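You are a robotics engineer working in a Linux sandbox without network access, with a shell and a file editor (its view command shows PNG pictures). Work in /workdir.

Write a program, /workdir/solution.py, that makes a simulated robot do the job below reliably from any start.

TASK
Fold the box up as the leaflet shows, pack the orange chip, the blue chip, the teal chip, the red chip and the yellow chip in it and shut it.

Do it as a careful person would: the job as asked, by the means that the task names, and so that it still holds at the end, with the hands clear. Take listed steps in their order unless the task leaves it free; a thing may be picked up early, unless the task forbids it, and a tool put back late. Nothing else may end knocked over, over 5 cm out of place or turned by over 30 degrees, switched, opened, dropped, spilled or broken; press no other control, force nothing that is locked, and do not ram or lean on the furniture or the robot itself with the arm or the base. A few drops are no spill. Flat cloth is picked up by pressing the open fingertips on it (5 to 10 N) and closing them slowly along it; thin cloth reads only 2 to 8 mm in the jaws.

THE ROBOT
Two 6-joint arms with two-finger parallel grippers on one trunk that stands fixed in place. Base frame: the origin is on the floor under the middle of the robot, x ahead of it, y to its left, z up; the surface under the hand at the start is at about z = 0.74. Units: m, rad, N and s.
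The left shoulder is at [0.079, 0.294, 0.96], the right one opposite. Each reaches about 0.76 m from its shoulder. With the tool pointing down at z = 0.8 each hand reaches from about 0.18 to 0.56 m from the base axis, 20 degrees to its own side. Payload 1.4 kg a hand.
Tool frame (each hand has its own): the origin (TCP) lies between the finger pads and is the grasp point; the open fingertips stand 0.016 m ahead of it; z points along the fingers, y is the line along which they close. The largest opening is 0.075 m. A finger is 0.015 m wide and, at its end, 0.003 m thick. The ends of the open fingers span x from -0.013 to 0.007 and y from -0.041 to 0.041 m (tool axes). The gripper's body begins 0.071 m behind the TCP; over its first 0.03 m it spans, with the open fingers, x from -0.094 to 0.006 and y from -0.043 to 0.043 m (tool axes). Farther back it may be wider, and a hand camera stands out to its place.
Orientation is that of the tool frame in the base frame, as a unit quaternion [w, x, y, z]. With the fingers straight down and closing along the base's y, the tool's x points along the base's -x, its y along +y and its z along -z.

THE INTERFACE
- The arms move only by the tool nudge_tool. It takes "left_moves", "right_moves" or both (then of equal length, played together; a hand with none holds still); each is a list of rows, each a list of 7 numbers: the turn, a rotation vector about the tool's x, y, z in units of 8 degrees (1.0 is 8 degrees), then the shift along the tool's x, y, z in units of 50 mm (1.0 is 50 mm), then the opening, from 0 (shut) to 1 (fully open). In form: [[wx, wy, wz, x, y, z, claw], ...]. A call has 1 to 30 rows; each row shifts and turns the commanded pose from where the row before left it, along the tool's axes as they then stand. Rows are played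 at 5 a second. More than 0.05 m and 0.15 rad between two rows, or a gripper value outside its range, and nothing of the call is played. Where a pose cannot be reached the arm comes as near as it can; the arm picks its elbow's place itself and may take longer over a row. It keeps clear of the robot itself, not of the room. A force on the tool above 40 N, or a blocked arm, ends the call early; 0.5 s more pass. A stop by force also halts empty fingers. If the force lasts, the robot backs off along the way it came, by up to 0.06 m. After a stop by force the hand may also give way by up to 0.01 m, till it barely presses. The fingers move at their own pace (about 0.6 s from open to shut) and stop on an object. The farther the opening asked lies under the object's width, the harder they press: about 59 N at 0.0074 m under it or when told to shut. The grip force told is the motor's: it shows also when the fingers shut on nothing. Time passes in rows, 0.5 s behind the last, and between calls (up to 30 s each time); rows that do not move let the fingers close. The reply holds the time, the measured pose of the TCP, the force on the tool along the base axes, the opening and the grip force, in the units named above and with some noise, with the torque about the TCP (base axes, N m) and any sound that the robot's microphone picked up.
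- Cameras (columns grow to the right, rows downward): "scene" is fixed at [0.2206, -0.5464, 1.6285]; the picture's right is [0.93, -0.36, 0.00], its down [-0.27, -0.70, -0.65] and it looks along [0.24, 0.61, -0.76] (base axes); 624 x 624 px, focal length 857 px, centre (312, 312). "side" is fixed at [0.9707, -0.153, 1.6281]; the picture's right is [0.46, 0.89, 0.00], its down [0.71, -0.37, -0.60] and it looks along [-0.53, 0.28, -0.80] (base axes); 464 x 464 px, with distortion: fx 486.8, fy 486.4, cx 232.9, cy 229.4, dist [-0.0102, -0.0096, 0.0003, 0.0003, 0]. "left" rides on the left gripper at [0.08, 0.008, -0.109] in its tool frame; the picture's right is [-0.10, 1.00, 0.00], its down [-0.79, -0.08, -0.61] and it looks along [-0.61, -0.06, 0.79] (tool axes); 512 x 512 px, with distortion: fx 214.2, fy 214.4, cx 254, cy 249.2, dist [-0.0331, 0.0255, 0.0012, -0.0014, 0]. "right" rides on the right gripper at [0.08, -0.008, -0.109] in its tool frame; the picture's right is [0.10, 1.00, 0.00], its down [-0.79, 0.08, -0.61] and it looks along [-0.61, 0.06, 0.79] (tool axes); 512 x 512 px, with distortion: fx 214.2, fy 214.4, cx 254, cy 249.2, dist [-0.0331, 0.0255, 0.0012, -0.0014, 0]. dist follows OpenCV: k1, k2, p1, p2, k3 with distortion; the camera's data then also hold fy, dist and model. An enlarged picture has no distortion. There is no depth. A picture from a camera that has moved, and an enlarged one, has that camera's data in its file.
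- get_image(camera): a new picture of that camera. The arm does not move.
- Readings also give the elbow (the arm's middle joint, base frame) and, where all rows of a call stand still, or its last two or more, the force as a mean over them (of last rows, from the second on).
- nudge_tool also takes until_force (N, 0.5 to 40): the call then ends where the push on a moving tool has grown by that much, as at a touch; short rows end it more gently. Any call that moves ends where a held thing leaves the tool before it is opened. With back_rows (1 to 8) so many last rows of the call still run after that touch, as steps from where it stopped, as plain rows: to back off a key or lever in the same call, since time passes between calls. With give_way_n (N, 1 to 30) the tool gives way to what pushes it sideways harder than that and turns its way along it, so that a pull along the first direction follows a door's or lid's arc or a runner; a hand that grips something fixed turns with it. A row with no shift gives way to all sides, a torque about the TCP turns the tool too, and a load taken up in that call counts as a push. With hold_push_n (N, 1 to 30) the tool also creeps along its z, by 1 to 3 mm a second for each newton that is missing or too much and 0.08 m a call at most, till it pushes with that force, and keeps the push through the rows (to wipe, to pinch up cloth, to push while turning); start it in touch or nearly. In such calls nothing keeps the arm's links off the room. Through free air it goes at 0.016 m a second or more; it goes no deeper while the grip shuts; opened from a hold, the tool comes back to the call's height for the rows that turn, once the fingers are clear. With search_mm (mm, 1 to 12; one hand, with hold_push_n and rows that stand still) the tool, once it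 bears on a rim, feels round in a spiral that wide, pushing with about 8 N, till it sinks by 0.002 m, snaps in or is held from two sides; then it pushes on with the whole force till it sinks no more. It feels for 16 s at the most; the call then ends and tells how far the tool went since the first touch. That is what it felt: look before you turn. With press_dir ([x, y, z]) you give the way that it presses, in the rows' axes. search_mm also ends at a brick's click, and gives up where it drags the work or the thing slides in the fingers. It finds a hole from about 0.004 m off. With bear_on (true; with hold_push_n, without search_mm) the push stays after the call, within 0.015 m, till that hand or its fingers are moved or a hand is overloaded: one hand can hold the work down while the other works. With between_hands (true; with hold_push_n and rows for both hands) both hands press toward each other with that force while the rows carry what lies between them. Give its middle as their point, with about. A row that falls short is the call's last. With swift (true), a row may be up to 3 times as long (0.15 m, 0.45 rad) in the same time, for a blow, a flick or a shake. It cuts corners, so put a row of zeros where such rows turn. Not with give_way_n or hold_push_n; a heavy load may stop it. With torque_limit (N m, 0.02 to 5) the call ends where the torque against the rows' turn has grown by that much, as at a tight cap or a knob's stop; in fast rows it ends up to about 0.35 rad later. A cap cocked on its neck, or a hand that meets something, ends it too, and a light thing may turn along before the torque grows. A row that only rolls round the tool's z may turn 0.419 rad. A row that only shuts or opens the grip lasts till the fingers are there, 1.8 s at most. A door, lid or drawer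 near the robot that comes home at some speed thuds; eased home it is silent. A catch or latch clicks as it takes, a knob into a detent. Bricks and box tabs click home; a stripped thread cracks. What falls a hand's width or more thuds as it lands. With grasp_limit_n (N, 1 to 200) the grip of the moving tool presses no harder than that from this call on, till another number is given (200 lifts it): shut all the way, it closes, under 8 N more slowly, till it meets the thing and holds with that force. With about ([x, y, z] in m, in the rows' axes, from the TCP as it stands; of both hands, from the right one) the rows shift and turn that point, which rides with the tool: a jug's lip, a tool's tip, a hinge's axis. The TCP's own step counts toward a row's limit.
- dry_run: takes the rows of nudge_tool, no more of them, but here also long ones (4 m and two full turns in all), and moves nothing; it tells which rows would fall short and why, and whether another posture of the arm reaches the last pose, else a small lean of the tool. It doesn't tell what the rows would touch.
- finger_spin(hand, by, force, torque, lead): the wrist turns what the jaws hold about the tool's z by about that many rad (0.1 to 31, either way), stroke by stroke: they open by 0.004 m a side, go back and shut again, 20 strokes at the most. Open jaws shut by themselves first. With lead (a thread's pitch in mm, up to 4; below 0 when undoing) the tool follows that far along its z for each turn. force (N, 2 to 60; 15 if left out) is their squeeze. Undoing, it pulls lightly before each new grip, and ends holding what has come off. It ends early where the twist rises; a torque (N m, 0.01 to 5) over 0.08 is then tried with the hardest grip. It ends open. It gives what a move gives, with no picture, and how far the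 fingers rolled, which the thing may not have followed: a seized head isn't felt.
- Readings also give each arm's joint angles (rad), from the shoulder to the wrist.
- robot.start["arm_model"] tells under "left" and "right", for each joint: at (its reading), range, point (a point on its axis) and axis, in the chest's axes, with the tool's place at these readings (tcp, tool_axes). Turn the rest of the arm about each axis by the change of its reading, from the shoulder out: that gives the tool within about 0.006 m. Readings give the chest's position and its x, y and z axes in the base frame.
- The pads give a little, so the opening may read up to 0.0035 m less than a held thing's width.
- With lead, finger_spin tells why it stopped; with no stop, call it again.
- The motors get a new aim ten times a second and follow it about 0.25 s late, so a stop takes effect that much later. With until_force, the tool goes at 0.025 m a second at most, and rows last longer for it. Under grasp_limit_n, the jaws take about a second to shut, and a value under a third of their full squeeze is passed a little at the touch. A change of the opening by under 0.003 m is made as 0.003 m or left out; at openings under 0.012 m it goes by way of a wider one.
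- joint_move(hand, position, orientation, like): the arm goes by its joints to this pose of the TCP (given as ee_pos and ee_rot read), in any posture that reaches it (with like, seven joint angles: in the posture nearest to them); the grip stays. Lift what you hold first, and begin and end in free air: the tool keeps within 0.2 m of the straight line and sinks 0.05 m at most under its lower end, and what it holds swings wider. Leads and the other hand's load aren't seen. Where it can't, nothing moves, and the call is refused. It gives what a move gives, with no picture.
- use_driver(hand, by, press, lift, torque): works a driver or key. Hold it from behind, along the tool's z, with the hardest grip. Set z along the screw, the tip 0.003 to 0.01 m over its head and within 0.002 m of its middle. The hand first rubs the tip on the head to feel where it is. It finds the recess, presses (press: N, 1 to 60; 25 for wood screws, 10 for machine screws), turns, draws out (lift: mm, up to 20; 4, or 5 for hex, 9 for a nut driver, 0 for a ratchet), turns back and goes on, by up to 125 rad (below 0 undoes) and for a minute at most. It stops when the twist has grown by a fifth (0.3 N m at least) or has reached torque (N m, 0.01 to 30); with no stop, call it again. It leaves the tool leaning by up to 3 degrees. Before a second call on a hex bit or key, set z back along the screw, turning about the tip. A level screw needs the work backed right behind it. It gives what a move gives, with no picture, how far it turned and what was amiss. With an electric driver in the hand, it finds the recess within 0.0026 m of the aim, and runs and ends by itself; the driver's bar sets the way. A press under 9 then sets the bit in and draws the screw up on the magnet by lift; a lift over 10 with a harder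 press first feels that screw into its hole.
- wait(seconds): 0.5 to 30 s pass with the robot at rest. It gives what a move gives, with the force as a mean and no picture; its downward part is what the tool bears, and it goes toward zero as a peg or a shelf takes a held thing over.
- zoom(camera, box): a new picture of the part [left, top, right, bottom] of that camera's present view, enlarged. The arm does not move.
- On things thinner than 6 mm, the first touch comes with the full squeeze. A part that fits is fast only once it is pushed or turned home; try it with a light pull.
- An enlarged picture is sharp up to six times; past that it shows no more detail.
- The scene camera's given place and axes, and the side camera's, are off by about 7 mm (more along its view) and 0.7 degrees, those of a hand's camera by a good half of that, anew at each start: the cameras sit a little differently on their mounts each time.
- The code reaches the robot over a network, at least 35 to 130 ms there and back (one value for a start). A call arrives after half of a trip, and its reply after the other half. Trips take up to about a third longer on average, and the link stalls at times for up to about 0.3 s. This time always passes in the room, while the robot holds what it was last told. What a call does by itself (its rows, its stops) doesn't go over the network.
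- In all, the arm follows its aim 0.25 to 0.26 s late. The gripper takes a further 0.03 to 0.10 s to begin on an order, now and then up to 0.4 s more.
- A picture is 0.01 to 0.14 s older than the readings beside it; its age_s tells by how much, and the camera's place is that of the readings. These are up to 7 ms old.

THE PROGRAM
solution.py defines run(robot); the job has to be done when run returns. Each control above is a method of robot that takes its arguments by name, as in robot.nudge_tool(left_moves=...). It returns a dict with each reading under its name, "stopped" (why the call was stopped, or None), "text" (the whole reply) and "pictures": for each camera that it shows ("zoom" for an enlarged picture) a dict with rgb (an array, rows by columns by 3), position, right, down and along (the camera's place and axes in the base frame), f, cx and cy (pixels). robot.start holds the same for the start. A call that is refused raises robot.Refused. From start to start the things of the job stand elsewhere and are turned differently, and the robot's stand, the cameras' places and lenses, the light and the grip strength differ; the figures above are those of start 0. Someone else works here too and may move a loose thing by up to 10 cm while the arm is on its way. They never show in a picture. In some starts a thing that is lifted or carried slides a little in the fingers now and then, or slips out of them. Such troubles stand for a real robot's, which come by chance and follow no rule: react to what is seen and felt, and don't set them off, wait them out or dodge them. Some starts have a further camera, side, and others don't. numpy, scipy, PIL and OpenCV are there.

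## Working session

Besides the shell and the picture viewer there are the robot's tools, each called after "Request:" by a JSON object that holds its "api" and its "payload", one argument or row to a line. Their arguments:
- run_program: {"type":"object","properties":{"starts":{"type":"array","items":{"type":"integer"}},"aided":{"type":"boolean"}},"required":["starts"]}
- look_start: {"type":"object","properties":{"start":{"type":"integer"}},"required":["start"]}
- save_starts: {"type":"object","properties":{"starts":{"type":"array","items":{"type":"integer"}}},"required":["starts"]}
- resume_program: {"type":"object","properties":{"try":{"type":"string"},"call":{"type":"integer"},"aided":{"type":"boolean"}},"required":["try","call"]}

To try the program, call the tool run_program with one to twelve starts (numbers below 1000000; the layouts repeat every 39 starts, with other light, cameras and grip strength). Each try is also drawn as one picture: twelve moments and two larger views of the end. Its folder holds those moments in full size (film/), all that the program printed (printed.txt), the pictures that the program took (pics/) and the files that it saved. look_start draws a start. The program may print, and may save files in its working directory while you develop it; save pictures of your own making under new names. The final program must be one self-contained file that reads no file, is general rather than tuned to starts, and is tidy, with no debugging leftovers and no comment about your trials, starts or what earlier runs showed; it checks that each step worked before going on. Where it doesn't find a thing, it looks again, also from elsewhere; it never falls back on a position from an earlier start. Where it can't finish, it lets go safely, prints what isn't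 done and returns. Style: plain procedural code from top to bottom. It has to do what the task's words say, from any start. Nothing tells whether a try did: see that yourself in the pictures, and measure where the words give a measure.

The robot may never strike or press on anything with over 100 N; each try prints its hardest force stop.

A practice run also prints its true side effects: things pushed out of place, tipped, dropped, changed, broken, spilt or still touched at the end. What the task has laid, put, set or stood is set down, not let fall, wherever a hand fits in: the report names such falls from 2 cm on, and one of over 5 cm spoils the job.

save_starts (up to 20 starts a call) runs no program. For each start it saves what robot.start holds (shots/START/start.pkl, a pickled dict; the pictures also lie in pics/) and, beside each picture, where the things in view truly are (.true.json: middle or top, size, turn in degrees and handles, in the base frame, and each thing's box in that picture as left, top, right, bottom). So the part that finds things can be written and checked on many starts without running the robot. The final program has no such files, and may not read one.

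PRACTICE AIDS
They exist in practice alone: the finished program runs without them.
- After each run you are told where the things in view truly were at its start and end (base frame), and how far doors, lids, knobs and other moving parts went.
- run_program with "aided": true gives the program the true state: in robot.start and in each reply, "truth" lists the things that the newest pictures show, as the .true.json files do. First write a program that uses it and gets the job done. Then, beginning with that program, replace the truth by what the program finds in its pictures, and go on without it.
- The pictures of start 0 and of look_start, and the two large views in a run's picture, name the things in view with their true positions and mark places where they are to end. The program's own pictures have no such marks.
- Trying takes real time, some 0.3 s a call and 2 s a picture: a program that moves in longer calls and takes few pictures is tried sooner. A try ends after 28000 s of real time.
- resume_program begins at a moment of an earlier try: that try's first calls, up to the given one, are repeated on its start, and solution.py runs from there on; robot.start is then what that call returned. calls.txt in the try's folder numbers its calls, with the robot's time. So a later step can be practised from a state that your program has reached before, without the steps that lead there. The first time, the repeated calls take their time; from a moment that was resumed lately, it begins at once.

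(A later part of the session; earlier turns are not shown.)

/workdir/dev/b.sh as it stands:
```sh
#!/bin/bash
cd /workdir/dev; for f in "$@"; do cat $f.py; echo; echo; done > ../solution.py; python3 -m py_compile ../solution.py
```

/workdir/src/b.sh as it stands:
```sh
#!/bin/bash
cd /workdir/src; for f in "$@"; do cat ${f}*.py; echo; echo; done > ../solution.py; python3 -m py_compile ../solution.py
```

```bash
cd /workdir; cat src/d_fold.py
```

```text
# ---------------------------------------------------------------- moving the box

def land(hand, T, gap, load, wide=np.zeros(3)):
    """Come down on T, from the side by wide, and build up the load; the touch tells how far off the hand's height was."""
    hover(hand, shifted(T, wide), gap)
    if wide.any():
        move(hand, lifted(shifted(T, wide), 0.012), step=0.02)
    settle(hand, lifted(T, 0.007))
    move(hand, [lifted(T, -0.001)] * 2 + [T] * 3, load=[None] * 2 + [(load[0] * k, load[1]) for k in (0.5, 1, 1)])
    for _ in range(2):
        error = (apply(T, load[1]) - apply(true_pose(hand), load[1]))[2] - 0.0008
        if abs(error) > 0.0005:
            ARMS[hand]["level"] = np.clip(ARMS[hand]["level"] + error, -0.007, 0.007)
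            move(hand, [T] * 2, load=load)


def slide(goal):
    """Drag the flat blank to goal under two fingertips."""
    way = (goal[:3, 3] - BOX["pose"][:3, 3]) * 1.1
    spots = apply(BOX["pose"], [(x, y, CARD / 2) for x in (-0.04, 0, 0.04) for y in (-0.02, 0.02, 0.17)])
    start = min(spots, key=lambda p: max(abs(radius("left", p + k * way) - 0.38) + 3 * max(0, 0.33 - (p + k * way)[0]) for k in (0, 1)))
    far = max(radius("left", start), radius("left", start + way))
    R = tool_axes(radial("left", start + way / 2), max(0, far - 0.41) * 4)
    path = [tip_at(start + t * way, R) for t in np.linspace(0, 1, 6)]
    press, drag = (12 * UP, (0.004, 0, TIP)), (12 * UP - 4.8 * unit(way), (0.004, 0, TIP))
    land("left", path[0], 0.06, press)
    move("left", path + path[-1:], load=drag, step=0.012, swing=0.06)
    move("left", [path[-1], lifted(path[-1], 0.05)])


def carry(goal):
    """Take the box by a raised side as far toward goal as one grip allows."""
    start = BOX["pose"]
    a, b, swing = apply(start, MIDDLE), apply(goal, MIDDLE), wrap(yaw_of(goal) - yaw_of(start))
    grips = [frame(turn([0, s * D(90 - BOX["angles"][side]), 0]), (s * 0.0965, 0, 0)) @ frame(tool_axes(heading), (0, 0, 0.034))
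             for s, side in ((1, "right side"), (-1, "left side")) if BOX["angles"][side] > 55 for heading in (D(90), D(-90))]
    if not grips:
        raise Stuck("no side stands up to carry the box by")
    for share in (1, 0.7, 0.5, 0.3):
        end = b if share == 1 else np.array([0.41, 0.35, b[2]])
        stops = [frame(turn(UP * (yaw_of(start) + swing * share * t)), a + (end - a) * t) @ frame(p=-MIDDLE)
                 for t in np.linspace(0, 1, max(3, int(abs(swing * share) / 0.2) + 1))]
        for pitch in (0, 15, -15, 30, -30):
            tilted = [grip @ frame(turn([0, D(pitch), 0])) for grip in grips]
            fit = [min(min(margin("left", lifted(stop @ grip, 0.05)), 0.4) - 0.08
                       - 3 * max(0, 0.25 - radius("left", (stop @ grip)[:3, 3])) for stop in stops) for grip in tilted]
            if max(fit) > 0:
                break
        if max(fit) > 0:
            break
    grip = tilted[int(np.argmax(fit))]
    hover("left", start @ grip, 0.04)
    settle("left", lifted(start @ grip, 0.04))
    move("left", start @ grip)
    move("left", [start @ grip] * 3, 0, grasp_limit_n=20)
    if read_gap("left") > 0.0007:
        move("left", [lifted(stop @ grip, 0.004) for stop in stops] + [stops[-1] @ grip] * 2, step=0.015, swing=0.08)
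        BOX["pose"] = stops[-1]
    move("left", [BOX["pose"] @ grip] * 2, 0.04, grasp_limit_n=200)


def bring(goal, near=0.015, square=7, how=carry):
    """Put the box at goal, unless it is near enough to it."""
    for _ in range(7):
        error = inverse(goal) @ BOX["pose"]
        if np.linalg.norm(error[:3, 3]) < near and (how is slide or abs(yaw_of(error)) < D(square)):
            return
        attempt(how, goal)
        look()
    raise Stuck("the box could not be moved into reach")


def attempt(step, *args, **options):
    """Run a step; if a move in it is stopped, free the hands so that the caller can look and try again."""
    try:
        return step(*args, **options)
    except Blocked:
        for hand in ("right", "left"):
            if true_pose(hand)[2, 3] < TABLE + 0.13:
                let_go(hand)
        return None


# ---------------------------------------------------------------- folding one crease with one hand

def facing(hand, crease):
    """+1 or -1: the way along the crease in which the hand's camera looks away from the shoulder."""
    return 1 if math.sin(radial(hand, crease[:3, 3]) - yaw_of(crease)) > 0 else -1


def astride(crease, side, inset, roll, gap, dz=0.0):
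    """Jaws across the crease: one fingertip on the card, inset inside it, and the hand rolled inward about that tip."""
    R = turn([0, -roll, 0]) @ tool_axes(side * math.pi / 2)
    middle = np.array([gap / 2 * math.cos(roll) - inset, 0, CARD / 2 + dz + gap / 2 * math.sin(roll)])
    return crease @ frame(R, middle - R[:, 2] * TIP)


def inner_load(side, gap, force, share=1.0):
    return force * UP, (0.004, side * gap * (share - 0.5), TIP)


def unhand(crease, side, inset, roll, force):
    """Open the jaws about the inner fingertip, so that the panel springs back slowly, and lift the hand."""
    gaps = np.linspace(read_gap("left"), OPEN, 5)[1:]
    move("left", [astride(crease, side, inset, roll, gap) for gap in gaps]
         + [astride(crease, side, inset, roll * k, OPEN, dz) for k, dz in ((0.5, 0.008), (0, 0.03), (0, 0.085))],
         [*gaps, OPEN, OPEN, OPEN],
         [inner_load(side, gap, force * k) for gap, k in zip(gaps, (0.8, 0.6, 0.4, 0.2))] + [None] * 3, grasp_limit_n=200)


def roll_up(name, length, goal, hold):
    """One pass at a crease: one fingertip holds the card down while the other lifts the panel's edge by a roll of the hand.

    Once the panel stands clear of the finger, the jaws shut and bend it to goal degrees. Tells whether they did.
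    """
    crease, angle = crease_frame(name, BOX["pose"]), D(max(BOX["angles"][name], 0))
    side, steep = facing("left", crease), angle > D(55)
    force = 14 if steep or angle > D(28) else np.interp(radius("left", crease[:3, 3]), (0.32, 0.39), (15, 21))
    span, height = max(length * math.cos(angle), 0) + CARD / 2 * math.sin(angle), length * math.sin(angle)
    flat, low = height < 0.002, height < 0.008
    inset = min(0.067 - span, 0.02 if flat else length + 0.006 if steep else 0.03)
    gap = min(inset + span + (0.007 if low else 0.014), OPEN)
    level = -CARD / gap
    both = inner_load(side, gap, force, 0.75 if low else 0.85)
    land("left", astride(crease, side, inset, level, gap), gap, both, crease[:3, 0] * (0 if flat else 0.01))
    # Near the shoulder the joints' friction swells the force reading, which leaves less room under its limit.
    force = max(force - max(np.linalg.norm(NOW["reply"]["left_contact_force"]) - 27, 0), 12)
    squeeze, both = force / 2 if height < 0.015 else 6, (force * UP, both[1])
    gaps = np.linspace(gap, inset + span - 0.004, 4)[[1, 2, 3, 3, 3]]
    move("left", [astride(crease, side, inset, level, max(g, inset + span)) for g in gaps], gaps, both, grasp_limit_n=min(squeeze, 7.9))
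    inset = np.clip(read_gap("left") - span, inset - 0.006, inset)
    depth = height - (span + inset) * math.sin(level)

    def width(roll):
        return inset * math.cos(roll) + math.sqrt(max(length ** 2 - (depth + inset * math.sin(roll)) ** 2, (0.6 * length) ** 2))

    def firm(roll):
        return force + 5 * math.sin(roll)

    top = D(28 if flat else 22 if steep else 35 if height < 0.018 else 40)
    if low and read_grip("left") < 4:
        move("left", [astride(crease, side, inset, level, width(level))] * 3, width(level) - 0.006, both)
        inset = read_gap("left") - span
    rolls = np.r_[level, np.linspace(level + D(2), top, int((top - level) / (0.06 if low else 0.1)) + 1)]
    move("left", [astride(crease, side, inset, r, width(r)) for r in rolls], [width(r) - 0.006 for r in rolls],
         [both] + [inner_load(side, width(r), firm(r)) for r in rolls[1:]], swing=0.145, grasp_limit_n=squeeze)
    gap = read_gap("left")
    free = depth + inset * math.sin(top) > 0.7 * length and read_grip("left") < 3.5 and gap > width(top) - 0.01
    if free:
        # Past upright the hand rolls on, so that the outer fingertip keeps a long lever on the panel.
        angles = np.radians(np.linspace(50, goal, 40))
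        rolls = np.maximum(top, np.interp(angles, (D(90), D(130)), (0, D(38))))
        widths = np.where(angles - rolls > math.pi / 2, (inset * np.sin(angles) + 0.0025) / np.sin(angles - rolls),
                          inset * np.cos(rolls) + length * np.cos(angles - rolls) + 0.0025)
        end = min(gap, widths[-1])
        gaps = np.r_[np.linspace(gap, end, max(int((gap - end) / 0.0032), 1) + 1)[1:], end]
        rolls = np.interp(gaps, widths[::-1], rolls[::-1])
        move("left", [astride(crease, side, inset, r, g) for r, g in zip(rolls, gaps)], gaps,
             [inner_load(side, g, firm(r)) for r, g in zip(rolls, gaps)], grasp_limit_n=12)
        top = rolls[-1]
        wait(hold)
    unhand(crease, side, inset, top, firm(top))
    return free


def curl(name, length, want, goal, station):
    """Bend a panel past its place, pass by pass, until it springs back to no less than want degrees."""
    for _ in range(14):
        if BOX["angles"][name] >= want:
            return
        bring(station, 0.03, 14, carry if max(BOX["angles"]["left side"], BOX["angles"]["right side"]) > 55 else slide)
        if BOX["angles"][name] < 55:
            attempt(roll_up, name, length, min(goal, 135), 3 if want > 80 else 15)
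        elif attempt(roll_up, name, length, goal, 15):
            goal = min(goal + 6, 160)
        look(name)
    if BOX["angles"][name] < want - 3:
        raise Stuck(f"the {name} does not stay folded")


def first_side():
    """The side that is easiest to fold with the blank turned as it lies, and where to drag the blank for it."""
    yaw, choices = yaw_of(BOX["pose"]), []
    for x in np.arange(0.33, 0.52, 0.015):
        for y in np.arange(0.2, 0.5, 0.02):
            pose = flat_pose(x, y, yaw)
            low, high = apply(pose, OUTLINE).min(0), apply(pose, OUTLINE).max(0)
            crowded = max(0, 0.17 - low[0]) + max(0, high[0] - 0.64) + 0.1 * on_board(apply(pose, OUTLINE * 1.1))
            for name in ("right side", "left side"):
                crease = crease_frame(name, pose)
                side = facing("left", crease)
                room = min(margin("left", astride(crease, side, 0.025, roll, OPEN, dz)) for roll, dz in ((0, 0.085), (D(50), 0)))
                choices.append((min(room, 0.35) - 10 * crowded - 10 * max(0, 0.34 - crease[0, 3])
                                - 3 * abs(radius("left", crease[:3, 3]) - 0.37) - 0.5 * np.linalg.norm((pose - BOX["pose"])[:3, 3]),
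                                name, pose))
    return max(choices, key=lambda choice: choice[0])[1:]


def sweep_ear(name, anchor, path, hold):
    """One fingertip holds the floor down while the other swings the ear in along path: (degrees, m from its crease)."""
    sx, sy = (int(k) for k in np.sign(PANELS[name][1][:2]))

    def spot(degrees, r):
        return apply(BOX["pose"], (sx * (0.0965 - r * math.sin(D(degrees))), sy * (0.0656 + r * math.cos(D(degrees))), 0))

    held = spot(anchor, 0.066 if sy < 0 else 0.06)

    def pose(degrees, r, roll=D(5)):
        v = spot(degrees, r) - held
        gap = np.linalg.norm(v) / math.cos(roll)
        return astride(frame(turn(UP * math.atan2(v[1], v[0])), held), sx * sy, 0, roll, gap) @ frame(p=(-0.007, 0, 0)), gap

    T, gap = pose(*path[0], D(1.5))
    land("left", T, gap, inner_load(sx * sy, gap, 11), T[:3, 1] * np.sign(T[:3, 1] @ (T[:3, 3] - held)) * 0.012 * (path[0][0] < 0))
    points = [(1 - t) * np.array(a) + t * np.array(b) for a, b in zip(path, path[1:]) for t in np.arange(0, 1, 0.2)] + [path[-1]] * 2
    poses, gaps = zip(*[pose(*point) for point in points])
    move("left", poses, gaps, [inner_load(sx * sy, gap, 11) for gap in gaps])
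    wait(hold)
    move("left", poses[-2::-2], gaps[-2::-2], [inner_load(sx * sy, gap, 8) for gap in gaps[-2::-2]])
    hover("left", poses[-2::-2][-1])


def fold_ear(name, station):
    for _ in range(6):
        angle = BOX["angles"][name]
        if angle > 72:
            return
        bring(station, 0.03, 14)
        if angle < 25:
            attempt(sweep_ear, name, 56, [(-33, 0.032), (15, 0.025), (80, 0.022)], 2)
        else:
            attempt(sweep_ear, name, 98, [(min(angle - 35, 20), 0.03), (90, 0.024), (140, 0.03)], 12)
        look(name)
    if BOX["angles"][name] < 65:
        raise Stuck(f"the {name} does not stay folded")


def square_up(name):
    """Push a side that leans out back upright."""
    crease = crease_frame(name, BOX["pose"])
    side, inset, roll = facing("left", crease), 0.035, D(4)
    land("left", astride(crease, side, inset, roll, 0.07), 0.07, inner_load(side, 0.07, 12))
    gaps = np.r_[np.linspace(0.07, inset, 8)[1:], inset, inset]
    move("left", [astride(crease, side, inset, roll, gap) for gap in gaps], gaps, [inner_load(side, gap, 12) for gap in gaps], grasp_limit_n=6)
    unhand(crease, side, inset, roll, 12)


# ---------------------------------------------------------------- the front wall

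def wall_grip(hand, pitch, x, z, roll, gap):
    """Jaws across the front wall with the outer fingertip x outside its crease and z above it; roll in degrees."""
    crease = crease_frame("front wall", BOX["pose"])
    R = turn([0, -D(roll), 0]) @ tool_axes(facing(hand, crease) * math.pi / 2, D(pitch))
    return crease @ tip_at(np.array([x - gap / 2 * math.cos(D(roll)), 0, z - gap / 2 * math.sin(D(roll))]), R, (0.005, 0, TIP))


def wrap_wall():
    """The left hand holds the floor down; the right raises the front wall and wraps the inner wall over the ears."""
    crease = crease_frame("front wall", BOX["pose"])
    side, pitch = facing("right", crease), far_pitch(apply(crease, (-0.03, 0, 0)), 30)

    def way(degrees):
        return np.array([math.cos(D(degrees)), math.sin(D(degrees))])

    def tips(outer, inner):
        v = np.subtract(outer, inner)
        return (*outer, math.degrees(math.atan2(v[1], v[0])), np.linalg.norm(v))

    # Each key is x, z, roll and gap as in wall_grip and the force on the outer tip; then its rows and its corrected parts.
    lift = [((0.058, 0.0025, -25, OPEN, 0, 0), 2, 0), ((0.0465, 0.002, -25, OPEN, 7, 0), 4, 0)]
    lift += [((*(0.0465 * way(a + 3)), -25, OPEN, *(7 * way(a) - 4 * way(a + 90))), 4, 0) for a in (25, 50)]
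    over = [((0.06, 0.012, -25, OPEN, 0, 0), 4, 0), ((0.054, 0.005, -35, 0.066, 0, 0), 4, 0), ((0.038, 0.005, -38, 0.066, 0, 0), 4, 0)]
    over += [((*(0.029 * way(a - 3)), roll, 0.066, *(-5 * way(a + 90))), 2, 2) for a, roll in ((30, -48), (60, -54))]
    over += [((0.007, 0.029, -57, 0.066, 4, -1), 2, 2), ((0.007, 0.029, -57, 0.048, 3, -1), 2, 3),
             ((*tips((0.008, 0.029), (-0.026, 0.046)), 1, 5), 2, 4), ((*tips((0.006, 0.023), (-0.024, 0.031)), 1, 4), 2, 3),
             ((*tips((0.004, 0.016), (-0.018, 0.018)), 0, 2), 2, 3)]
    land("left", tip_at(apply(BOX["pose"], (-0.01, 0.025, CARD / 2)), tool_axes(yaw_of(BOX["pose"]), D(10), D(-33)), (0.005, 0, TIP)),
         0, (15 * UP, (0.005, 0, TIP)))
    last = np.array([0.062, -CARD / 2, -25, OPEN, 0, 8])
    hover("right", wall_grip("right", pitch, *last[:4]), OPEN, 0.12)
    land("right", wall_grip("right", pitch, *last[:4]), OPEN, (8 * UP, (0.005, -side * OPEN / 2, TIP)))
    for k, (key, rows, corrected) in enumerate(lift + over):
        if k == len(lift):
            wait(3)
        for part in np.split(np.linspace(last, key, rows * max(corrected, 1) + 1)[1:], max(corrected, 1)):
            keys = [*part, part[-1]]
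            move("right", [wall_grip("right", pitch, *p[:4]) for p in keys], [p[3] for p in [last, *part]],
                 [(crease[:3, :3] @ (p[4], 0, p[5]), (0.005, -side * p[3] / 2, TIP)) for p in keys])
            last = part[-1]
            if corrected:
                correct("right", wall_grip("right", pitch, *last[:4]), 0.6)
    # The tabs drag on the floor; rocking the shutting jaws walks them up to their slots.
    move("right", [wall_grip("right", pitch, 0.004, 0.009, 3, 0.022)] * 3, 0.022)
    for k, roll in enumerate((3, -2, -7, -12, 2, -4, -10) * 2):
        if k > 3 and read_gap("right") < 0.0105:
            break
        move("right", [wall_grip("right", pitch, 0.003, 0.009, roll, read_gap("right"))] * 3, 0, grasp_limit_n=40)
    move("right", [wall_grip("right", pitch, 0.003, 0.009, 0, 0.012)] * 3, 0.03, grasp_limit_n=200)
    ARMS["right"]["trim"] = ARMS["right"]["bias"]
    rise("right", 0.1)
    park("right")
    move("left", true_pose("left"))


def seat_tabs(squeeze, push):
    """Pinch the double wall and push it down until both tabs click into their slots."""
    def grip(z):
        return wall_grip("left", 0, -0.003, z, 0, 0)

    hover("left", grip(0.025), 0.03)
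    settle("left", grip(0.06))
    move("left", [grip(0.025)] * 2)
    move("left", [grip(0.025)] * 4, 0, grasp_limit_n=squeeze)
    for force in np.linspace(push - 18, push, 4):
        if NOW["clicks"] < 2:
            move("left", [grip(0.022)] * 3, 0, (force * UP, (0.005, 0, TIP)))
    move("left", [grip(0.022)] * 4, 0.02, grasp_limit_n=200)


def fold_front(station):
    for _ in range(3):
        bring(station)
        park("left")
        look("front wall", hand="right")
        attempt(wrap_wall)
        park("right")
        look("front wall", "wall top", "inner wall")
        if BOX["angles"]["front wall"] > 78 and BOX["angles"]["wall top"] + BOX["angles"]["inner wall"] > 150:
            break
    else:
        raise Stuck("the front wall does not stay wrapped")
    NOW["clicks"] = 0
    for squeeze, push in ((25, 28), (40, 32), (14, 32), (200, 34)):
        attempt(seat_tabs, squeeze, push)
        look("front wall", "wall top", "inner wall")
        if NOW["clicks"] >= 2:
            return
    raise Stuck("the tabs did not click into their slots")


def tip_back():
    """Rock the box back over its rear crease, so that the back wall and the lid stand off the table afterwards."""
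    def rocked(degrees):
        return BOX["pose"] @ hinge(PANELS["back wall"][1], (-1, 0, 0), D(degrees))

    grip = max((frame(tool_axes(0, D(pitch)), (0, -0.066, 0.028)) for pitch in range(0, 45, 5)),
               key=lambda grip: min(margin("left", rocked(a) @ grip) for a in (0, 40, 80)))
    hover("left", rocked(0) @ grip, 0.035, 0.09)
    settle("left", lifted(rocked(0) @ grip, 0.04))
    move("left", rocked(0) @ grip)
    move("left", [rocked(0) @ grip] * 3, 0, grasp_limit_n=200)
    move("left", [rocked(a) @ grip for a in np.linspace(0, 80, 15)])
    wait(15)
    move("left", [rocked(a) @ grip for a in np.linspace(80, 0, 14)] + [rocked(0) @ grip])
    move("left", [rocked(0) @ grip] * 2, 0.035)


def raise_back(station):
    for _ in range(3):
        bring(station)
        attempt(tip_back)
        look("back wall", "lid")
        if BOX["angles"]["back wall"] > 22:
            return
    raise Stuck("the back wall does not stay up")
```

```bash
cd /workdir; cat src/e_pack.py src/y_truth.py src/z_dev.py src/x1.py; cat b.sh; nproc; free -g
```

```text
# ---------------------------------------------------------------- packing

# Where the chips go on the box's floor, in their order: the back row first, then the front row.
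SPOTS = {"orange": (-0.044, 0.034), "blue": (0.044, 0.034), "teal": (0, 0.034), "red": (-0.033, -0.022), "yellow": (0.033, -0.022)}


def chip_grip(point, heading, dz=0.0):
    """The right hand's pose for a chip whose underside has its middle at point."""
    return tip_at(point + (0.006 + dz) * UP, tool_axes(heading, D(far_pitch(point, 36))), (0.003, 0, TIP))


def make_room():
    """Push the first two chips apart by opening the jaws between them."""
    T = chip_grip(apply(BOX["pose"], (*SPOTS["teal"], CARD / 2)), yaw_of(BOX["pose"]) + math.pi / 2)
    hover("right", T, 0.02, 0.062)
    settle("right", lifted(T, 0.025))
    move("right", [T] * 2)
    move("right", [T] * 6, np.linspace(0.02, 0.057, 6))
    hover("right", T, 0.05, 0.062)


def put_chip(colour, chip):
    point = apply(chip, (0, 0, -CHIP[1]))
    headings = sorted((yaw_of(chip) + k * math.pi / 2 for k in range(4)), key=lambda a: -math.cos(a - radial("right", point) - 0.2))
    rise("right", 0.062)
    heading = next((a for a in headings[:3] if can_go("right", [chip_grip(point, a, 0.06), chip_grip(point, a, -0.003)])), None)
    if heading is None:
        raise Stuck(f"the {colour} chip is out of reach")
    T = chip_grip(point, heading)
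    hover("right", T, 0.07, 0.062)
    settle("right", lifted(T, 0.025))
    move("right", [T] * 2)
    move("right", [T] * 4, 0, grasp_limit_n=200)
    if abs(read_gap("right") - CHIP[0]) > 0.005:
        raise Blocked("the fingers missed the chip")
    move("right", lifted(T, 0.025), step=0.008, holding=True)
    T = chip_grip(apply(BOX["pose"], (*SPOTS[colour], CARD / 2)), yaw_of(BOX["pose"]) + math.pi / 2, 0.0005)
    hover("right", T, None, 0.062)
    settle("right", lifted(T, 0.05), holding=True)
    settle("right", lifted(T, 0.02), holding=True)
    move("right", [T] * 3, holding=True)
    move("right", [T] * 3, 0.055)
    hover("right", T, None, 0.062)


def pack(colour):
    for _ in range(4):
        if colour == "teal":
            attempt(make_room)
        attempt(put_chip, colour, find_chip(colour))
        look(hand="right")
        if packed(colour):
            return
    raise Stuck(f"the {colour} chip is not in the box")


# ---------------------------------------------------------------- shutting

def lower_lid():
    """The left hand raises the back wall and lowers the lid; the right fences the box and guides the flap inside."""
    pose, gap = BOX["pose"], 0.07

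    def on_lid(back, lid, along=0.06, lean=32):
        face = panel_frames(pose, {"back wall": back, "lid": lid})["lid"]
        point = (apply(face, (0, 0.114 + along, -CARD / 2)) if back + lid >= 90
                 else apply(face, (0, 0.2422, -CARD / 2)) - (0.128 - along) * UP)
        return tip_at(point, tool_axes(yaw_of(pose), D(28), -D(lean)), (0.004, -gap / 2 - 0.002, TIP))

    def in_front(y, z):
        return pose @ tip_at(np.array([0, y, z]), tool_axes(math.pi / 2, D(40)), (-0.003, 0, TIP))

    hover("right", in_front(-0.09, 0.04), 0.06, 0.062)
    settle("right", in_front(-0.078, 0.036))
    move("right", in_front(-0.072, 0.036))
    back = BOX["angles"]["back wall"] + BOX["angles"]["lid"]
    behind = shifted(on_lid(back, 0, 0.1), pose[:3, 1] * 0.015)
    move("left", lifted(behind, 0.04), gap)
    settle("left", behind)
    move("left", [on_lid(a, 0, 0.1) for a in np.linspace(back, 90, 8)])
    move("left", [on_lid(90, 2, 0.08), on_lid(90, 4), on_lid(90, 4)])
    move("left", [on_lid(90, a) for a in (10, 18, 26, 34, 42)])
    move("left", [on_lid(90, a, lean=35) for a in (50, 56, 62, 66, 66)])
    move("right", [in_front(-0.08, 0.04), in_front(-0.085, 0.052)])
    settle("right", in_front(-0.082, 0.053))
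    move("right", [in_front(y, 0.053) for y in (-0.075, -0.065, -0.056, -0.056)], load=[None] + [(-4 * pose[:3, 1], (0, 0, TIP))] * 3)
    for angle, lean in ((72, 32), (78, 29)):
        move("left", [on_lid(90, a, lean=lean) for a in (angle - 3, angle, angle)], load=(5 * UP, (0, -gap / 2, TIP)))
    move("right", [in_front(-0.07, 0.056), in_front(-0.1, 0.06)])
    move("left", [on_lid(90, a, lean=25) for a in (82, 86, 90, 90)], load=(10 * UP, (0, -gap / 2, TIP)))
    wait(20)
    move("left", [shifted(on_lid(90, 90, lean=25), z * (UP + pose[:3, 1] / 2)) for z in (0, 0.005, 0.01, 0.02, 0.03, 0.05, 0.08)])


def shut():
    for _ in range(3):
        attempt(lower_lid)
        park("left")
        look("back wall", "lid", hand="right")
        if BOX["angles"]["back wall"] > 80 and BOX["angles"]["lid"] > 84:
            return
    raise Stuck("the lid does not stay shut")


# ---------------------------------------------------------------- the job

# Where the box is put for each step, so that the hands reach it: x, y, its turn in degrees, and the room it needs in front.
FOR_SIDES = (0.375, 0.4, -45, 0.17)
FOR_FRONT_EARS = (0.4, 0.28, 22, 0.19)
FOR_FRONT_WALL = (0.345, 0.235, 22, 0.135)
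FOR_RIGHT_WING = (0.35, 0.228, 18, 0.075)
FOR_LEFT_WING = (0.35, 0.245, -28, 0.075)
FOR_BACK_WALL = (0.39, 0.25, 0, 0.075)
FOR_PACKING = (0.365, 0.19, -27, 0.072)


def clear_of_board(station):
    """The station's pose, swung about the left shoulder as far as it takes to keep off the chips' board."""
    x, y, degrees, room = station
    front = [(across, -ahead, 0) for across in np.linspace(-0.1, 0.1, 11) for ahead in (room, room - 0.03)]
    poses = [hinge(SHOULDER["left"], UP, D(swing)) @ flat_pose(x, y, D(degrees)) for swing in range(25)]
    return next((pose for pose in poses if not on_board(apply(pose, front))), poses[-1])


def fold_sides():
    name, station = first_side()
    bring(station, 0.025, how=slide)
    curl(name, 0.045, 79, 150, station)
    station = clear_of_board(FOR_SIDES)
    bring(station)
    curl("left side" if name == "right side" else "right side", 0.045, 79, 150, station)


def fold_ears():
    for end, station in (("back", FOR_SIDES), ("front", FOR_FRONT_EARS)):
        station = clear_of_board(station)
        bring(station)
        fold_ear(f"right {end} ear", station)
        fold_ear(f"left {end} ear", station)
    for name in ("right side", "left side"):
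        attempt(square_up, name)
        look(name)


def crease_top():
    curl("wall top", 0.0483, 62, 135, clear_of_board(FOR_FRONT_EARS))


def fold_front_wall():
    fold_front(clear_of_board(FOR_FRONT_WALL))


def crease_lid():
    curl("right wing", 0.037, 85, 146, clear_of_board(FOR_RIGHT_WING))
    curl("left wing", 0.037, 85, 146, clear_of_board(FOR_LEFT_WING))
    # The flap is left short of square: its spring against the inner wall is what holds the lid shut.
    curl("flap", 0.0366, 55, 112, clear_of_board(FOR_BACK_WALL))


def fold_back_wall():
    raise_back(clear_of_board(FOR_BACK_WALL))


def ready_to_pack():
    bring(clear_of_board(FOR_PACKING))
    park("left", 0.16)
    look(hand="right")


def run(robot):
    wake(robot)
    steps = [("find the blank", calibrate), ("find the chips", find_board), ("fold the sides", fold_sides), ("fold the ears", fold_ears),
             ("crease the wall top", crease_top), ("fold the front wall", fold_front_wall),
             ("crease the wings and the flap", crease_lid), ("raise the back wall", fold_back_wall),
             ("put the box ready", ready_to_pack), *[(f"pack the {colour} chip", pack, colour) for colour in SPOTS], ("shut the lid", shut)]
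    for done, (_, step, *args) in enumerate(steps):
        try:
            do_step(_, step, *args)
        except (Stuck, Blocked, robot.Refused) as trouble:
            print(f"Stopped: {trouble}. Not done: {', '.join(name for name, *_ in steps[done:])}.")
            break
    else:
        print("The box is folded, packed and shut.")
    for hand in ("right", "left"):
        attempt(let_go, hand)
        attempt(park, hand)
CHIP = (0.05, 0.008)
STOP_AT = None
exec("".join(open("/workdir/dev/see.py").readlines()).replace("NAMES = list(PANELS)", "").replace('name == "base"', "False").replace("SLOTS if", "[] if").replace(
    "    return cam, hit.sum(), ok.sum()", "    return cam, hit.sum(), J[hit].T @ J[hit] / 6").replace("return cam, 0, 0", "return cam, 0, None"))
def find_blank():
    NOW["robot"].get_image(camera="scene"); BOX["pose"] = DEV["pose"]; NOW["blank"] = (.0003, .0003, .002)
def camera_on_blank(view):
    keep_view(view, "cal")
    k = 214 / view["f"]; small = dict(view, rgb=cv2.resize(view["rgb"], None, fx=k, fy=k, interpolation=cv2.INTER_AREA), f=214, cx=view["cx"] * k, cy=view["cy"] * k)
    cam, hit, info = fit_flat(small, view["pose"], BOX["pose"])
    cam, hit, info = fit_flat(view, cam, BOX["pose"], (5, 3, 2))
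    return (inverse(BOX["pose"]) @ cam, info + np.eye(6)) if hit > 110 else None
def update_box(view, names):
    call = DEV["calls"]; truth = DEV["truth"]
    for n in names:
        for cam in ("side", "scene"):
            if DEV["when"].get(n, 0) < call and cam in NOW["robot"].start["pictures"]:
                p = NOW["robot"].start["pictures"][cam]; c = apply(inverse(camera_pose(p)), apply(panel_frames(DEV["pose"], BOX["angles"])[n], np.r_[PANELS[n][3].mean(0), 0])); u, v = np.clip(project(p, c), 25, len(p["rgb"]) - 25)
                NOW["robot"].zoom(camera=cam, box=[int(u - 22), int(v - 22), int(u + 22), int(v + 22)])
    DEV["truth"] = truth; keep_view(view, "look", names=names)
    moved = inverse(BOX["pose"]) @ DEV["pose"]
    BOX["pose"] = DEV["pose"]; BOX["angles"].update(DEV["ang"])
    log(DEV["calls"], DEV.pop("last", ""), [f"{n} {BOX['angles'][n]:.0f}" + "?" * (DEV["when"].get(n, 0) < call) for n in names], "at", DEV["pose"][:2, 3], round(math.degrees(yaw_of(DEV["pose"]))),
        *(("moved", (moved[:2, 3] * 1000).round()) if np.linalg.norm(moved[:2, 3]) > .003 else ()), f"tilt {DEV['tilt']}" if DEV["tilt"] else "", brief(BOX["angles"]) if len(names) != 1 and names else "")
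def find_chip(colour):
    t = DEV[colour + " chip"]; rise("right", .062)
    keep_view(view_from_above("right", np.array(t["centre"]), .09), "chip", colour=colour); t = DEV[colour + " chip"]
    return flat_pose(*t["centre"][:2], D(t["yaw"]), t["centre"][2])
def packed(colour):
    p = apply(inverse(BOX["pose"]), DEV[colour + " chip"]["centre"]); log("   ", colour, (p * 1000).round()); return abs(p[0]) < .07 and abs(p[1]) < .045
BOARD = {}
def on_board(points):
    return bool((abs(apply(inverse(BOX["board"][0]), points)[:, :2]) < BOX["board"][1]).all(1).any())
def find_board():
    keep_view(view_from_above("right", np.array([.42, -.08, .76]), .24), "board"); park("right")
    (x, y), size, a = cv2.minAreaRect(np.float32([DEV[c + " chip"]["centre"][:2] for c in SPOTS]))
    BOX["board"] = flat_pose(x, y, D(a)), np.array(size) / 2 + .053
# ---------------------------------------------------------------- dev hooks
import glob, os, pickle, sys, traceback
DEV = dict(calls=0, truth=[], ang={}, n=0, resume=None)
def log(*a):
    with open("log.txt", "a") as f: print(*a, file=f)
TRUE_NAME = {n: "box " + n.replace("flap", "lid flap").replace(" wing", " lid wing") for n in NAMES[1:]}
def absorb(r):
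    if not isinstance(r, dict) or not r.get("truth"): return
    DEV["truth"] = r["truth"]
    for t in r["truth"]:
        for n, tn in TRUE_NAME.items():
            if t["name"] == tn: DEV["ang"][n] = t["now"]; DEV.setdefault("when", {})[n] = DEV["calls"]
        if t["name"] == "box": DEV["pose"] = flat_pose(*t["centre"][:2], D(t["yaw"])); DEV["tilt"] = t["tilt"]
        if t["name"].endswith("chip"): DEV[t["name"]] = t
class Spy:
    def __init__(self, robot): self.r = robot; self.start = robot.start; self.Refused = robot.Refused
    def __getattr__(self, k):
        def call(**kw):
            DEV["calls"] += 1; r = getattr(self.r, k)(**kw); absorb(r)
            if k == "joint_move": log("   sync", DEV["calls"], kw["hand"], "was off", (twist_of(inverse(ARMS[kw["hand"]]["aim"]) @ read_pose(kw["hand"])) * [57, 57, 57, 1e3, 1e3, 1e3]).round(1), r["stopped"] or ""); DEV["time"] = r["time"]
            if k == "nudge_tool":
                DEV["time"] = r["time"]
                note = " ".join(l for l in r["text"].split("\n") if l and not re.match(r"(stops so|time|left_|right_|chest|truth|\w+ joints allow)", l))
                if note: log("   >", DEV["calls"], note[:DEV.get("long", 400 if "held" in note else 70)])
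            if k == "wait": DEV["time"] = r["time"]
            return r
        return call
def keep_view(view, kind, **more):
    DEV["n"] += 1; os.makedirs("views", exist_ok=True)
    pickle.dump(dict(view={k: v for k, v in view.items() if k != "planes"}, kind=kind, before=dict(pose=BOX["pose"], angles=dict(BOX["angles"])), truth=DEV["truth"],
                     true_pose=DEV.get("pose"), true_angles=dict(DEV["ang"]), when=dict(DEV.get("when", {})), call=DEV["calls"], **more), open(f"views/{DEV['calls']:04d}.pkl", "wb"))
def brief(ang): return " ".join(f"{''.join(w[0] for w in n.split()) if ' ' in n else n}={a:.0f}" for n, a in ang.items() if abs(a) > 1.5)
def save_state():
    pics = {k: dict(p, rgb=np.zeros((len(p["rgb"]), 1, 3), np.uint8)) for k, p in NOW["robot"].start["pictures"].items()}
    pickle.dump(dict(ARMS=ARMS, BOX=BOX, DEV=DEV, NOW={k: v for k, v in NOW.items() if k != "robot"}, name=DEV["step"], pictures=pics), open(f"state_{DEV['calls']:04d}.pkl", "wb"))
_look = look
def look(*a, **k):
    r = _look(*a, **k); save_state(); return r
def do_step(name, step, *args):
    if DEV["resume"]:
        if DEV["resume"] != name: return
        DEV["resume"] = None
    if STOP_AT == name: raise Stuck("dev stop")
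    DEV["step"] = name; save_state()
    log(f"== {name} @call {DEV['calls']} t={DEV.get('time')} level", *[round(a["level"] * 1000, 1) for a in ARMS.values()])
    try: step(*args)
    except Exception:
        log(traceback.format_exc()[-500:]); raise
_wake = wake
def wake(robot):
    spy = Spy(robot); absorb(robot.start); NOW["robot"] = spy
    if robot.start["time"] == 0: _wake(spy)
    if robot.start["time"] > 0:
        states = [pickle.load(open(f, "rb")) for f in sorted(glob.glob("/workdir/runs/*_start" + os.getcwd().split("start")[-1] + "/state_*.pkl"))[::-1][:400]]
        s = min((s for s in states if s["DEV"].get("time")), key=lambda s: abs(s["DEV"]["time"] - robot.start["time"]))
        ARMS.update(s["ARMS"]); BOX.update(s["BOX"]); DEV.update(s["DEV"], resume=s["name"]); NOW.update(s["NOW"]); spy.start = dict(robot.start, pictures=s["pictures"])
        for a in ARMS.values(): a.setdefault("level", 0.0); a.setdefault("unsure", True)
        log("resume dt", robot.start["time"] - s["DEV"]["time"])
        if abs(s["DEV"]["time"] - robot.start["time"]) > 1.5:
            log("inexact resume"); r = robot.start; NOW["reply"] = r
            for h, a in ARMS.items():
                a.update(aim=read_pose(h), gap=min(read_gap(h), OPEN), trim=a["bias"]); spy.joint_move(hand=h, position=r[h + "_ee_pos"], orientation=r[h + "_ee_rot"], like=r[h + "_joint angles"])
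            absorb(r); BOX["pose"] = DEV["pose"]; BOX["angles"].update(DEV["ang"])
def keep(rgb):
    DEV["shown"] = DEV.get("shown", 0) + 1; cv2.imwrite(f"s{DEV['shown']:02d}.png", rgb[..., ::-1])
def show(hand, box=(130, 90, 380, 340)): keep(NOW["robot"].zoom(camera=hand, box=list(box))["pictures"]["zoom"]["rgb"])
def spring(h):
    q = ik(h, read_pose(h)); T, J = fk(h, q); tau = (q - ik(h, ARMS[h]["aim"]) + ARMS[h]["bias"]) / SOFT
    p = apply(T, (0, 0, TIP)); M = np.array([np.r_[np.cross(a, p - o), a] for o, a in J]); w = np.array([1, 1, 1, 5, 5, 5.])
    return np.linalg.lstsq(np.r_[M * w[:, None], np.c_[np.zeros((3, 3)), np.eye(3) * 3]], np.r_[tau * w, 0, 0, 0], rcond=None)[0][:3]
def tell(tag, h, name, *names):
    C = crease_frame(name, DEV["pose"]); T = inverse(C) @ true_pose(h); g = read_gap(h); tips = sorted((apply(T, (.004, k * g / 2, TIP)) * 1000 for k in (1, -1)), key=lambda p: p[0])
    log("  ", tag, "I", tips[0].round(1), "O", tips[1][::2].round(1), "psi", round(math.degrees(math.atan2(T[0, 2], -T[2, 2]))), "F", (C[:3, :3].T @ spring(h)).round(), "box", (DEV["pose"][:2, 3] * 1000).round(), round(NOW["reply"][h + "_contact_force"][2]), "G", round(read_grip(h)), f"g{g*1000:.1f}", *[DEV["ang"].get(n) for n in (name, *names)], f"tilt{DEV['tilt']}" if DEV["tilt"] else "")
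_attempt = attempt
def attempt(step, *args, **options):
    def traced(*a, **k):
        try: return step(*a, **k)
        except Blocked as e:
            log("   BLOCKED", step.__name__, str(e)[:90], [f.lineno for f in traceback.extract_tb(e.__traceback__)][1:3]); raise
    r = _attempt(traced, *args, **options); DEV["last"] = step.__name__ + ("" if r is None else f":{r}"); return r
_fit_arms = fit_arms
def fit_arms(sightings):
    e = _fit_arms(sightings)
    if len(sightings) > 16 and sightings[-1][0] == "left":
        log("cal", "".join(s[0][0] for s in sightings), e.round().astype(int).tolist())
        for h, a in ARMS.items(): log("  ", h, np.degrees(a["offsets"]).round(1), (a["shift"][:2, 3] * 1000).round(), (twist_of(inverse(a["told_mount"]) @ a["mount"]) * [57, 57, 57, 1e3, 1e3, 1e3]).round(1))
    return e
def peek(tag, names=("back wall", "lid", "flap", "right wing", "left wing"), cams=("side", "scene"), half=0.13, kept=True):
    for cam in cams:
        if cam in NOW["robot"].start["pictures"]:
            p = NOW["robot"].start["pictures"][cam]; c = apply(inverse(camera_pose(p)), apply(DEV["pose"], (0, 0.01, .04))); u, v = project(p, c); h = half * p["f"] / c[2]; n = len(p["rgb"])
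            u, v = np.clip((u, v), h, n - h); rgb = NOW["robot"].zoom(camera=cam, box=[int(u - h), int(v - h), int(u + h), int(v + h)])["pictures"]["zoom"]["rgb"].copy()
            if kept: cv2.putText(rgb, str(tag), (4, 24), 0, .9, (255, 255, 0), 2); keep(rgb); kept = False
    call = DEV["calls"] - len(cams)
    log("  ", tag, *[f"{n[0]}{n.split()[-1][0]}={DEV['ang'].get(n)}" + "?" * (DEV["when"].get(n, 0) <= call) for n in names], "box", (DEV["pose"][:2, 3] * 1000).round(), round(math.degrees(yaw_of(DEV["pose"]))), f"tilt{DEV['tilt']}" if DEV["tilt"] else "",
        *[x for h in ARMS for x in (h[0], (apply(inverse(DEV["pose"]) @ true_pose(h), (0, 0, TIP)) * 1000).round(), (DEV["pose"][:3, :3].T @ spring(h)).round())])
_move = move
def move(hand, *a, **k):
    try: return _move(hand, *a, **k)
    finally:
        f = sys._getframe(1)
        if f.f_code.co_name == "lower_lid": peek(f.f_lineno - lower_lid.__code__.co_firstlineno)
def run(robot):
    wake(robot); DEV["step"] = DEV["resume"]
    attempt(lower_lid); wait(5); peek("end")
2
               total        used        free      shared  buff/cache   available
Mem:               3           0           3           0           0           3
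Swap:              0           0           0cat: b.sh: No such file or directory
```

```bash
cd /workdir; ls src dev; cat src/b.sh; cat dev/see.py; cat dev/vm.py; cat dev/l.sh; ls runs | tail -20; for r in runs/088* runs/091* runs/092* runs/084* runs/079*; do echo $r $(ls $r/views | wc -l); done
```

```text
dev:
b.sh
base.py
cal12.pkl
cal37.pkl
dbg.py
e1.py
e2.py
e3.py
e4.py
e5.py
e6.py
e7.py
g.py
g3.py
h.py
kin.py
l.sh
mkcal.py
mont.py
mv.py
mv0.py
mv3.py
mv_old.py
see.py
shut_ok.py
top.py
v.sh
vm.py

src:
a_geom.py
b.sh
b_arm.py
c_cam.py
d_fold.py
e_pack.py
x1.py
y_truth.py
z_dev.py
#!/bin/bash
cd /workdir/src; for f in "$@"; do cat ${f}*.py; echo; echo; done > ../solution.py; python3 -m py_compile ../solution.py
def outline_samples(spacing=0.004):
    """Points along the cut edges and creases of every panel: (panel, x, y, outward x, outward y, is a crease)."""
    names, out = list(PANELS), []
    for k, (name, (parent, point, axis, poly)) in enumerate(PANELS.items()):
        lines = [(point, axis)] if parent else []
        kids = [(p, a, q) for par, p, a, q in PANELS.values() if par == name]
        for ring in [poly] + (SLOTS if name == "base" else []):
            for a, b in zip(ring, np.roll(ring, -1, 0)):
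                length = np.linalg.norm(b - a)
                along = (b - a) / length
                n = int(length / spacing + 0.3)
                for t in (np.arange(n) + 0.5) / max(n, 1):
                    p = a + (b - a) * t
                    fold = -1
                    for j, other in enumerate(names):
                        par, pt, ax, q = PANELS[other]
                        if par and (other == name or par == name) and abs(along @ ax[:2]) > 0.99:
                            d = p - pt[:2]
                            if abs(d[0] * ax[1] - d[1] * ax[0]) < 0.0005 and abs(cv2.pointPolygonTest(np.float32(q * 1000), tuple(p * 1000), True)) < 0.6:
                                fold = j
                    out.append((k, *p, along[1], -along[0], fold))
    return np.array(out)


SAMPLES = outline_samples()
NAMES = list(PANELS)
CHAIN = np.zeros((len(NAMES), len(NAMES)), bool)
for _k, _name in enumerate(NAMES):
    if PANELS[_name][0]:
        CHAIN[_k] = CHAIN[NAMES.index(PANELS[_name][0])]
        CHAIN[_k, _k] = True


def colour_planes(pic):
    """Log brightness and two log colour ratios of a picture."""
    if "planes" not in pic:
        g = np.log(cv2.GaussianBlur(pic["rgb"].astype(np.float32), (0, 0), 0.7) + 8)
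        pic["planes"] = np.dstack([g.mean(2), g[..., 2] - g[..., 0], g[..., 1] - g[..., 0]])
    return pic["planes"]


def inside(poly, pts):
    x, y = pts[:, :1], pts[:, 1:2]
    (x0, y0), (x1, y1) = poly.T, np.roll(poly, -1, 0).T
    cross = ((y0 > y) != (y1 > y)) & (x < (x1 - x0) * (y - y0) / (y1 - y0 + 1e-12) + x0)
    return cross.sum(1) % 2 == 1


def sample_grid(img, uv):
    return cv2.remap(img, uv[..., 0].astype(np.float32), uv[..., 1].astype(np.float32), cv2.INTER_LINEAR, borderMode=cv2.BORDER_REPLICATE)


def fit_flat(pic, cam, box, ranges=(28, 20, 14, 9, 6, 4, 3, 2), prior=(0.1, 0.02)):
    """Camera pose that lays the flat blank's outline on the picture."""
    s = SAMPLES[SAMPLES[:, 5] < 0]
    pts = apply(box, np.c_[s[:, 1:3], np.full(len(s), CARD / 2)])
    out = np.c_[s[:, 3:5], np.zeros(len(s))] @ box[:3, :3].T
    probe = s[:, 1:3] + 0.008 * s[:, 3:5]
    free = ~np.any([inside(p[3], probe) for p in PANELS.values()], 0)
    planes, size, cam0 = colour_planes(pic), pic["rgb"].shape[0], cam
    for reach in ranges:
        c = apply(inverse(cam), pts)
        uv = project(pic, c)
        side = np.cross(UP, out) @ cam[:3, :3]
        t = project(pic, c + 0.001 * side) - uv
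        n = np.c_[t[:, 1], -t[:, 0]] / (np.linalg.norm(t, axis=1, keepdims=True) + 1e-9)
        n *= np.sign(np.sum(n * (project(pic, c + 0.001 * out @ cam[:3, :3]) - uv), 1))[:, None]
        ok = (c[:, 2] > 0.03) & (uv.min(1) > 4) & (uv.max(1) < size - 5) & (free | (reach <= 3))
        if ok.sum() < 20:
            return cam, 0, 0
        c, uv, n = c[ok], uv[ok], n[ok]
        w = 3 if reach > 6 else 1
        steps = np.arange(-reach - w, reach + w + 0.1, 0.5)
        prof = sample_grid(planes, uv[:, None] + steps[None, :, None] * n[:, None])
        k = 2 * w
        cum = np.cumsum(prof, 1)
        inner = (cum[:, k:-k] - prof[:, k:-k] - np.concatenate([np.zeros_like(cum[:, :1]), cum[:, :-2 * k - 1]], 1)) / k
        outer = (cum[:, 2 * k:] - cum[:, k:-k]) / k
        d = inner - outer
        level = np.percentile(planes[::4, ::4, 0], 70)
        score = np.clip(d[..., 1], 0, .35) + (0.5 * np.clip(d[..., 0], 0, .6) if reach <= 6 else 0)
        score = score + 0.02 * (d[..., 1] + d[..., 0])
        score *= inner[..., 0] > level - 0.6
        if reach > 6:
            score *= outer[..., 0] > level - 0.8
        score *= np.exp(-0.5 * (steps[k:-k] / (1.5 * reach)) ** 2)
        best = score.argmax(1)
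        off, top = steps[k:-k][best], score.max(1)
        good = top > 0.08
        J = np.stack([np.sum(n * (project(pic, c + 1e-5 * v) - uv), 1) / 1e-5 for v in np.eye(3)], 1)
        J = np.c_[np.cross(J, c), -J]
        x = np.zeros(6)
        e0 = inverse(cam0) @ cam
        e0 = np.r_[turn_of(e0[:3, :3]), e0[:3, 3]]
        P = np.diag(1 / np.repeat(prior, 3) ** 2)
        for scale in (1, 0.6, 0.4, 0.3, 0.25):
            sig = max(scale * reach, 0.6)
            wt = good / (1 + ((off - J @ x) / sig) ** 2) ** 2 / (2 * sig) ** 2
            x = np.linalg.solve(J.T @ (J * wt[:, None]) + P, J.T @ (wt * off) - P @ e0)
        cam = cam @ frame(turn(x[:3]), x[3:])
    hit = good & (abs(off - J @ x) < 1.0)
    return cam, hit.sum(), ok.sum()
import sys,pickle,cv2,numpy as np
# vm.py cols size files... -> /tmp/m.png montage of dumped views
cols,size=int(sys.argv[1]),int(sys.argv[2]); ims=[]
for f in sys.argv[3:]:
    d=pickle.load(open(f,'rb')); im=cv2.resize(d['view']['rgb'],(size,size),interpolation=cv2.INTER_AREA); cv2.putText(im,f.split('start')[-1].replace('/views/',':')[:-4],(2,14),0,.5,(255,255,0),1); ims.append(im)
ims+=[ims[0]*0]*(-len(ims)%cols)
cv2.imwrite('/tmp/m.png',np.vstack([np.hstack(ims[i:i+cols]) for i in range(0,len(ims),cols)])[...,::-1])
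#!/bin/bash
# compact log of a run dir
python3 - "$@" <<'P'
import sys,re
for d in sys.argv[1:]:
    print("#####",d); out=[]
    for l in open(d+"/log.txt"):
        l=l.rstrip()
        m=re.match(r"(\d+) (\w*)(:\w+)? \[(.*?)\] at \[(.*?)\] (-?\d+)( moved \[.*?\])?( tilt \S+)?(.*)",l)
        if m:
            n=re.sub(r"[' ]","",re.sub(r"(\w)\w+ ",r"\1",m[4]))
            out.append(f"{m[2][:5]}{'+' if m[3]==':True' else ''}({n}{' mv'+re.sub(r'[. ]+',' ',m[7][7:]) if m[7] else ''}{m[8] or ''})")
        elif l.startswith("=="): out.append("\n"+l)
        elif l.startswith("   sync"): pass
        elif re.match(r"\s+(File|~|\^|try:|raise|Traceback)",l): pass
        else: out.append("{"+re.sub(r"\s+"," ",l.strip())[:int(__import__('os').environ.get('W',110))]+"}")
    print(" ".join(out)[:int(__import__('os').environ.get('N',5000))]); print(open(d+"/printed.txt").read()[-300:])
P
079_start35
079_start4
079_start9
080_start35
081_start35
082_start12
083_start12
084_start12
085_start35
086_start35
087_start35
088_start0
088_start23
088_start29
088_start38
089_start29
090_start29
091_start29
092_start29
093_start29
runs/088_start0 46
runs/088_start23 74
runs/088_start29 109
runs/088_start38 71
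runs/091_start29 24
runs/092_start29 15
runs/084_start12 15
runs/079_start12 91
runs/079_start35 71
runs/079_start4 68
runs/079_start9 116
```

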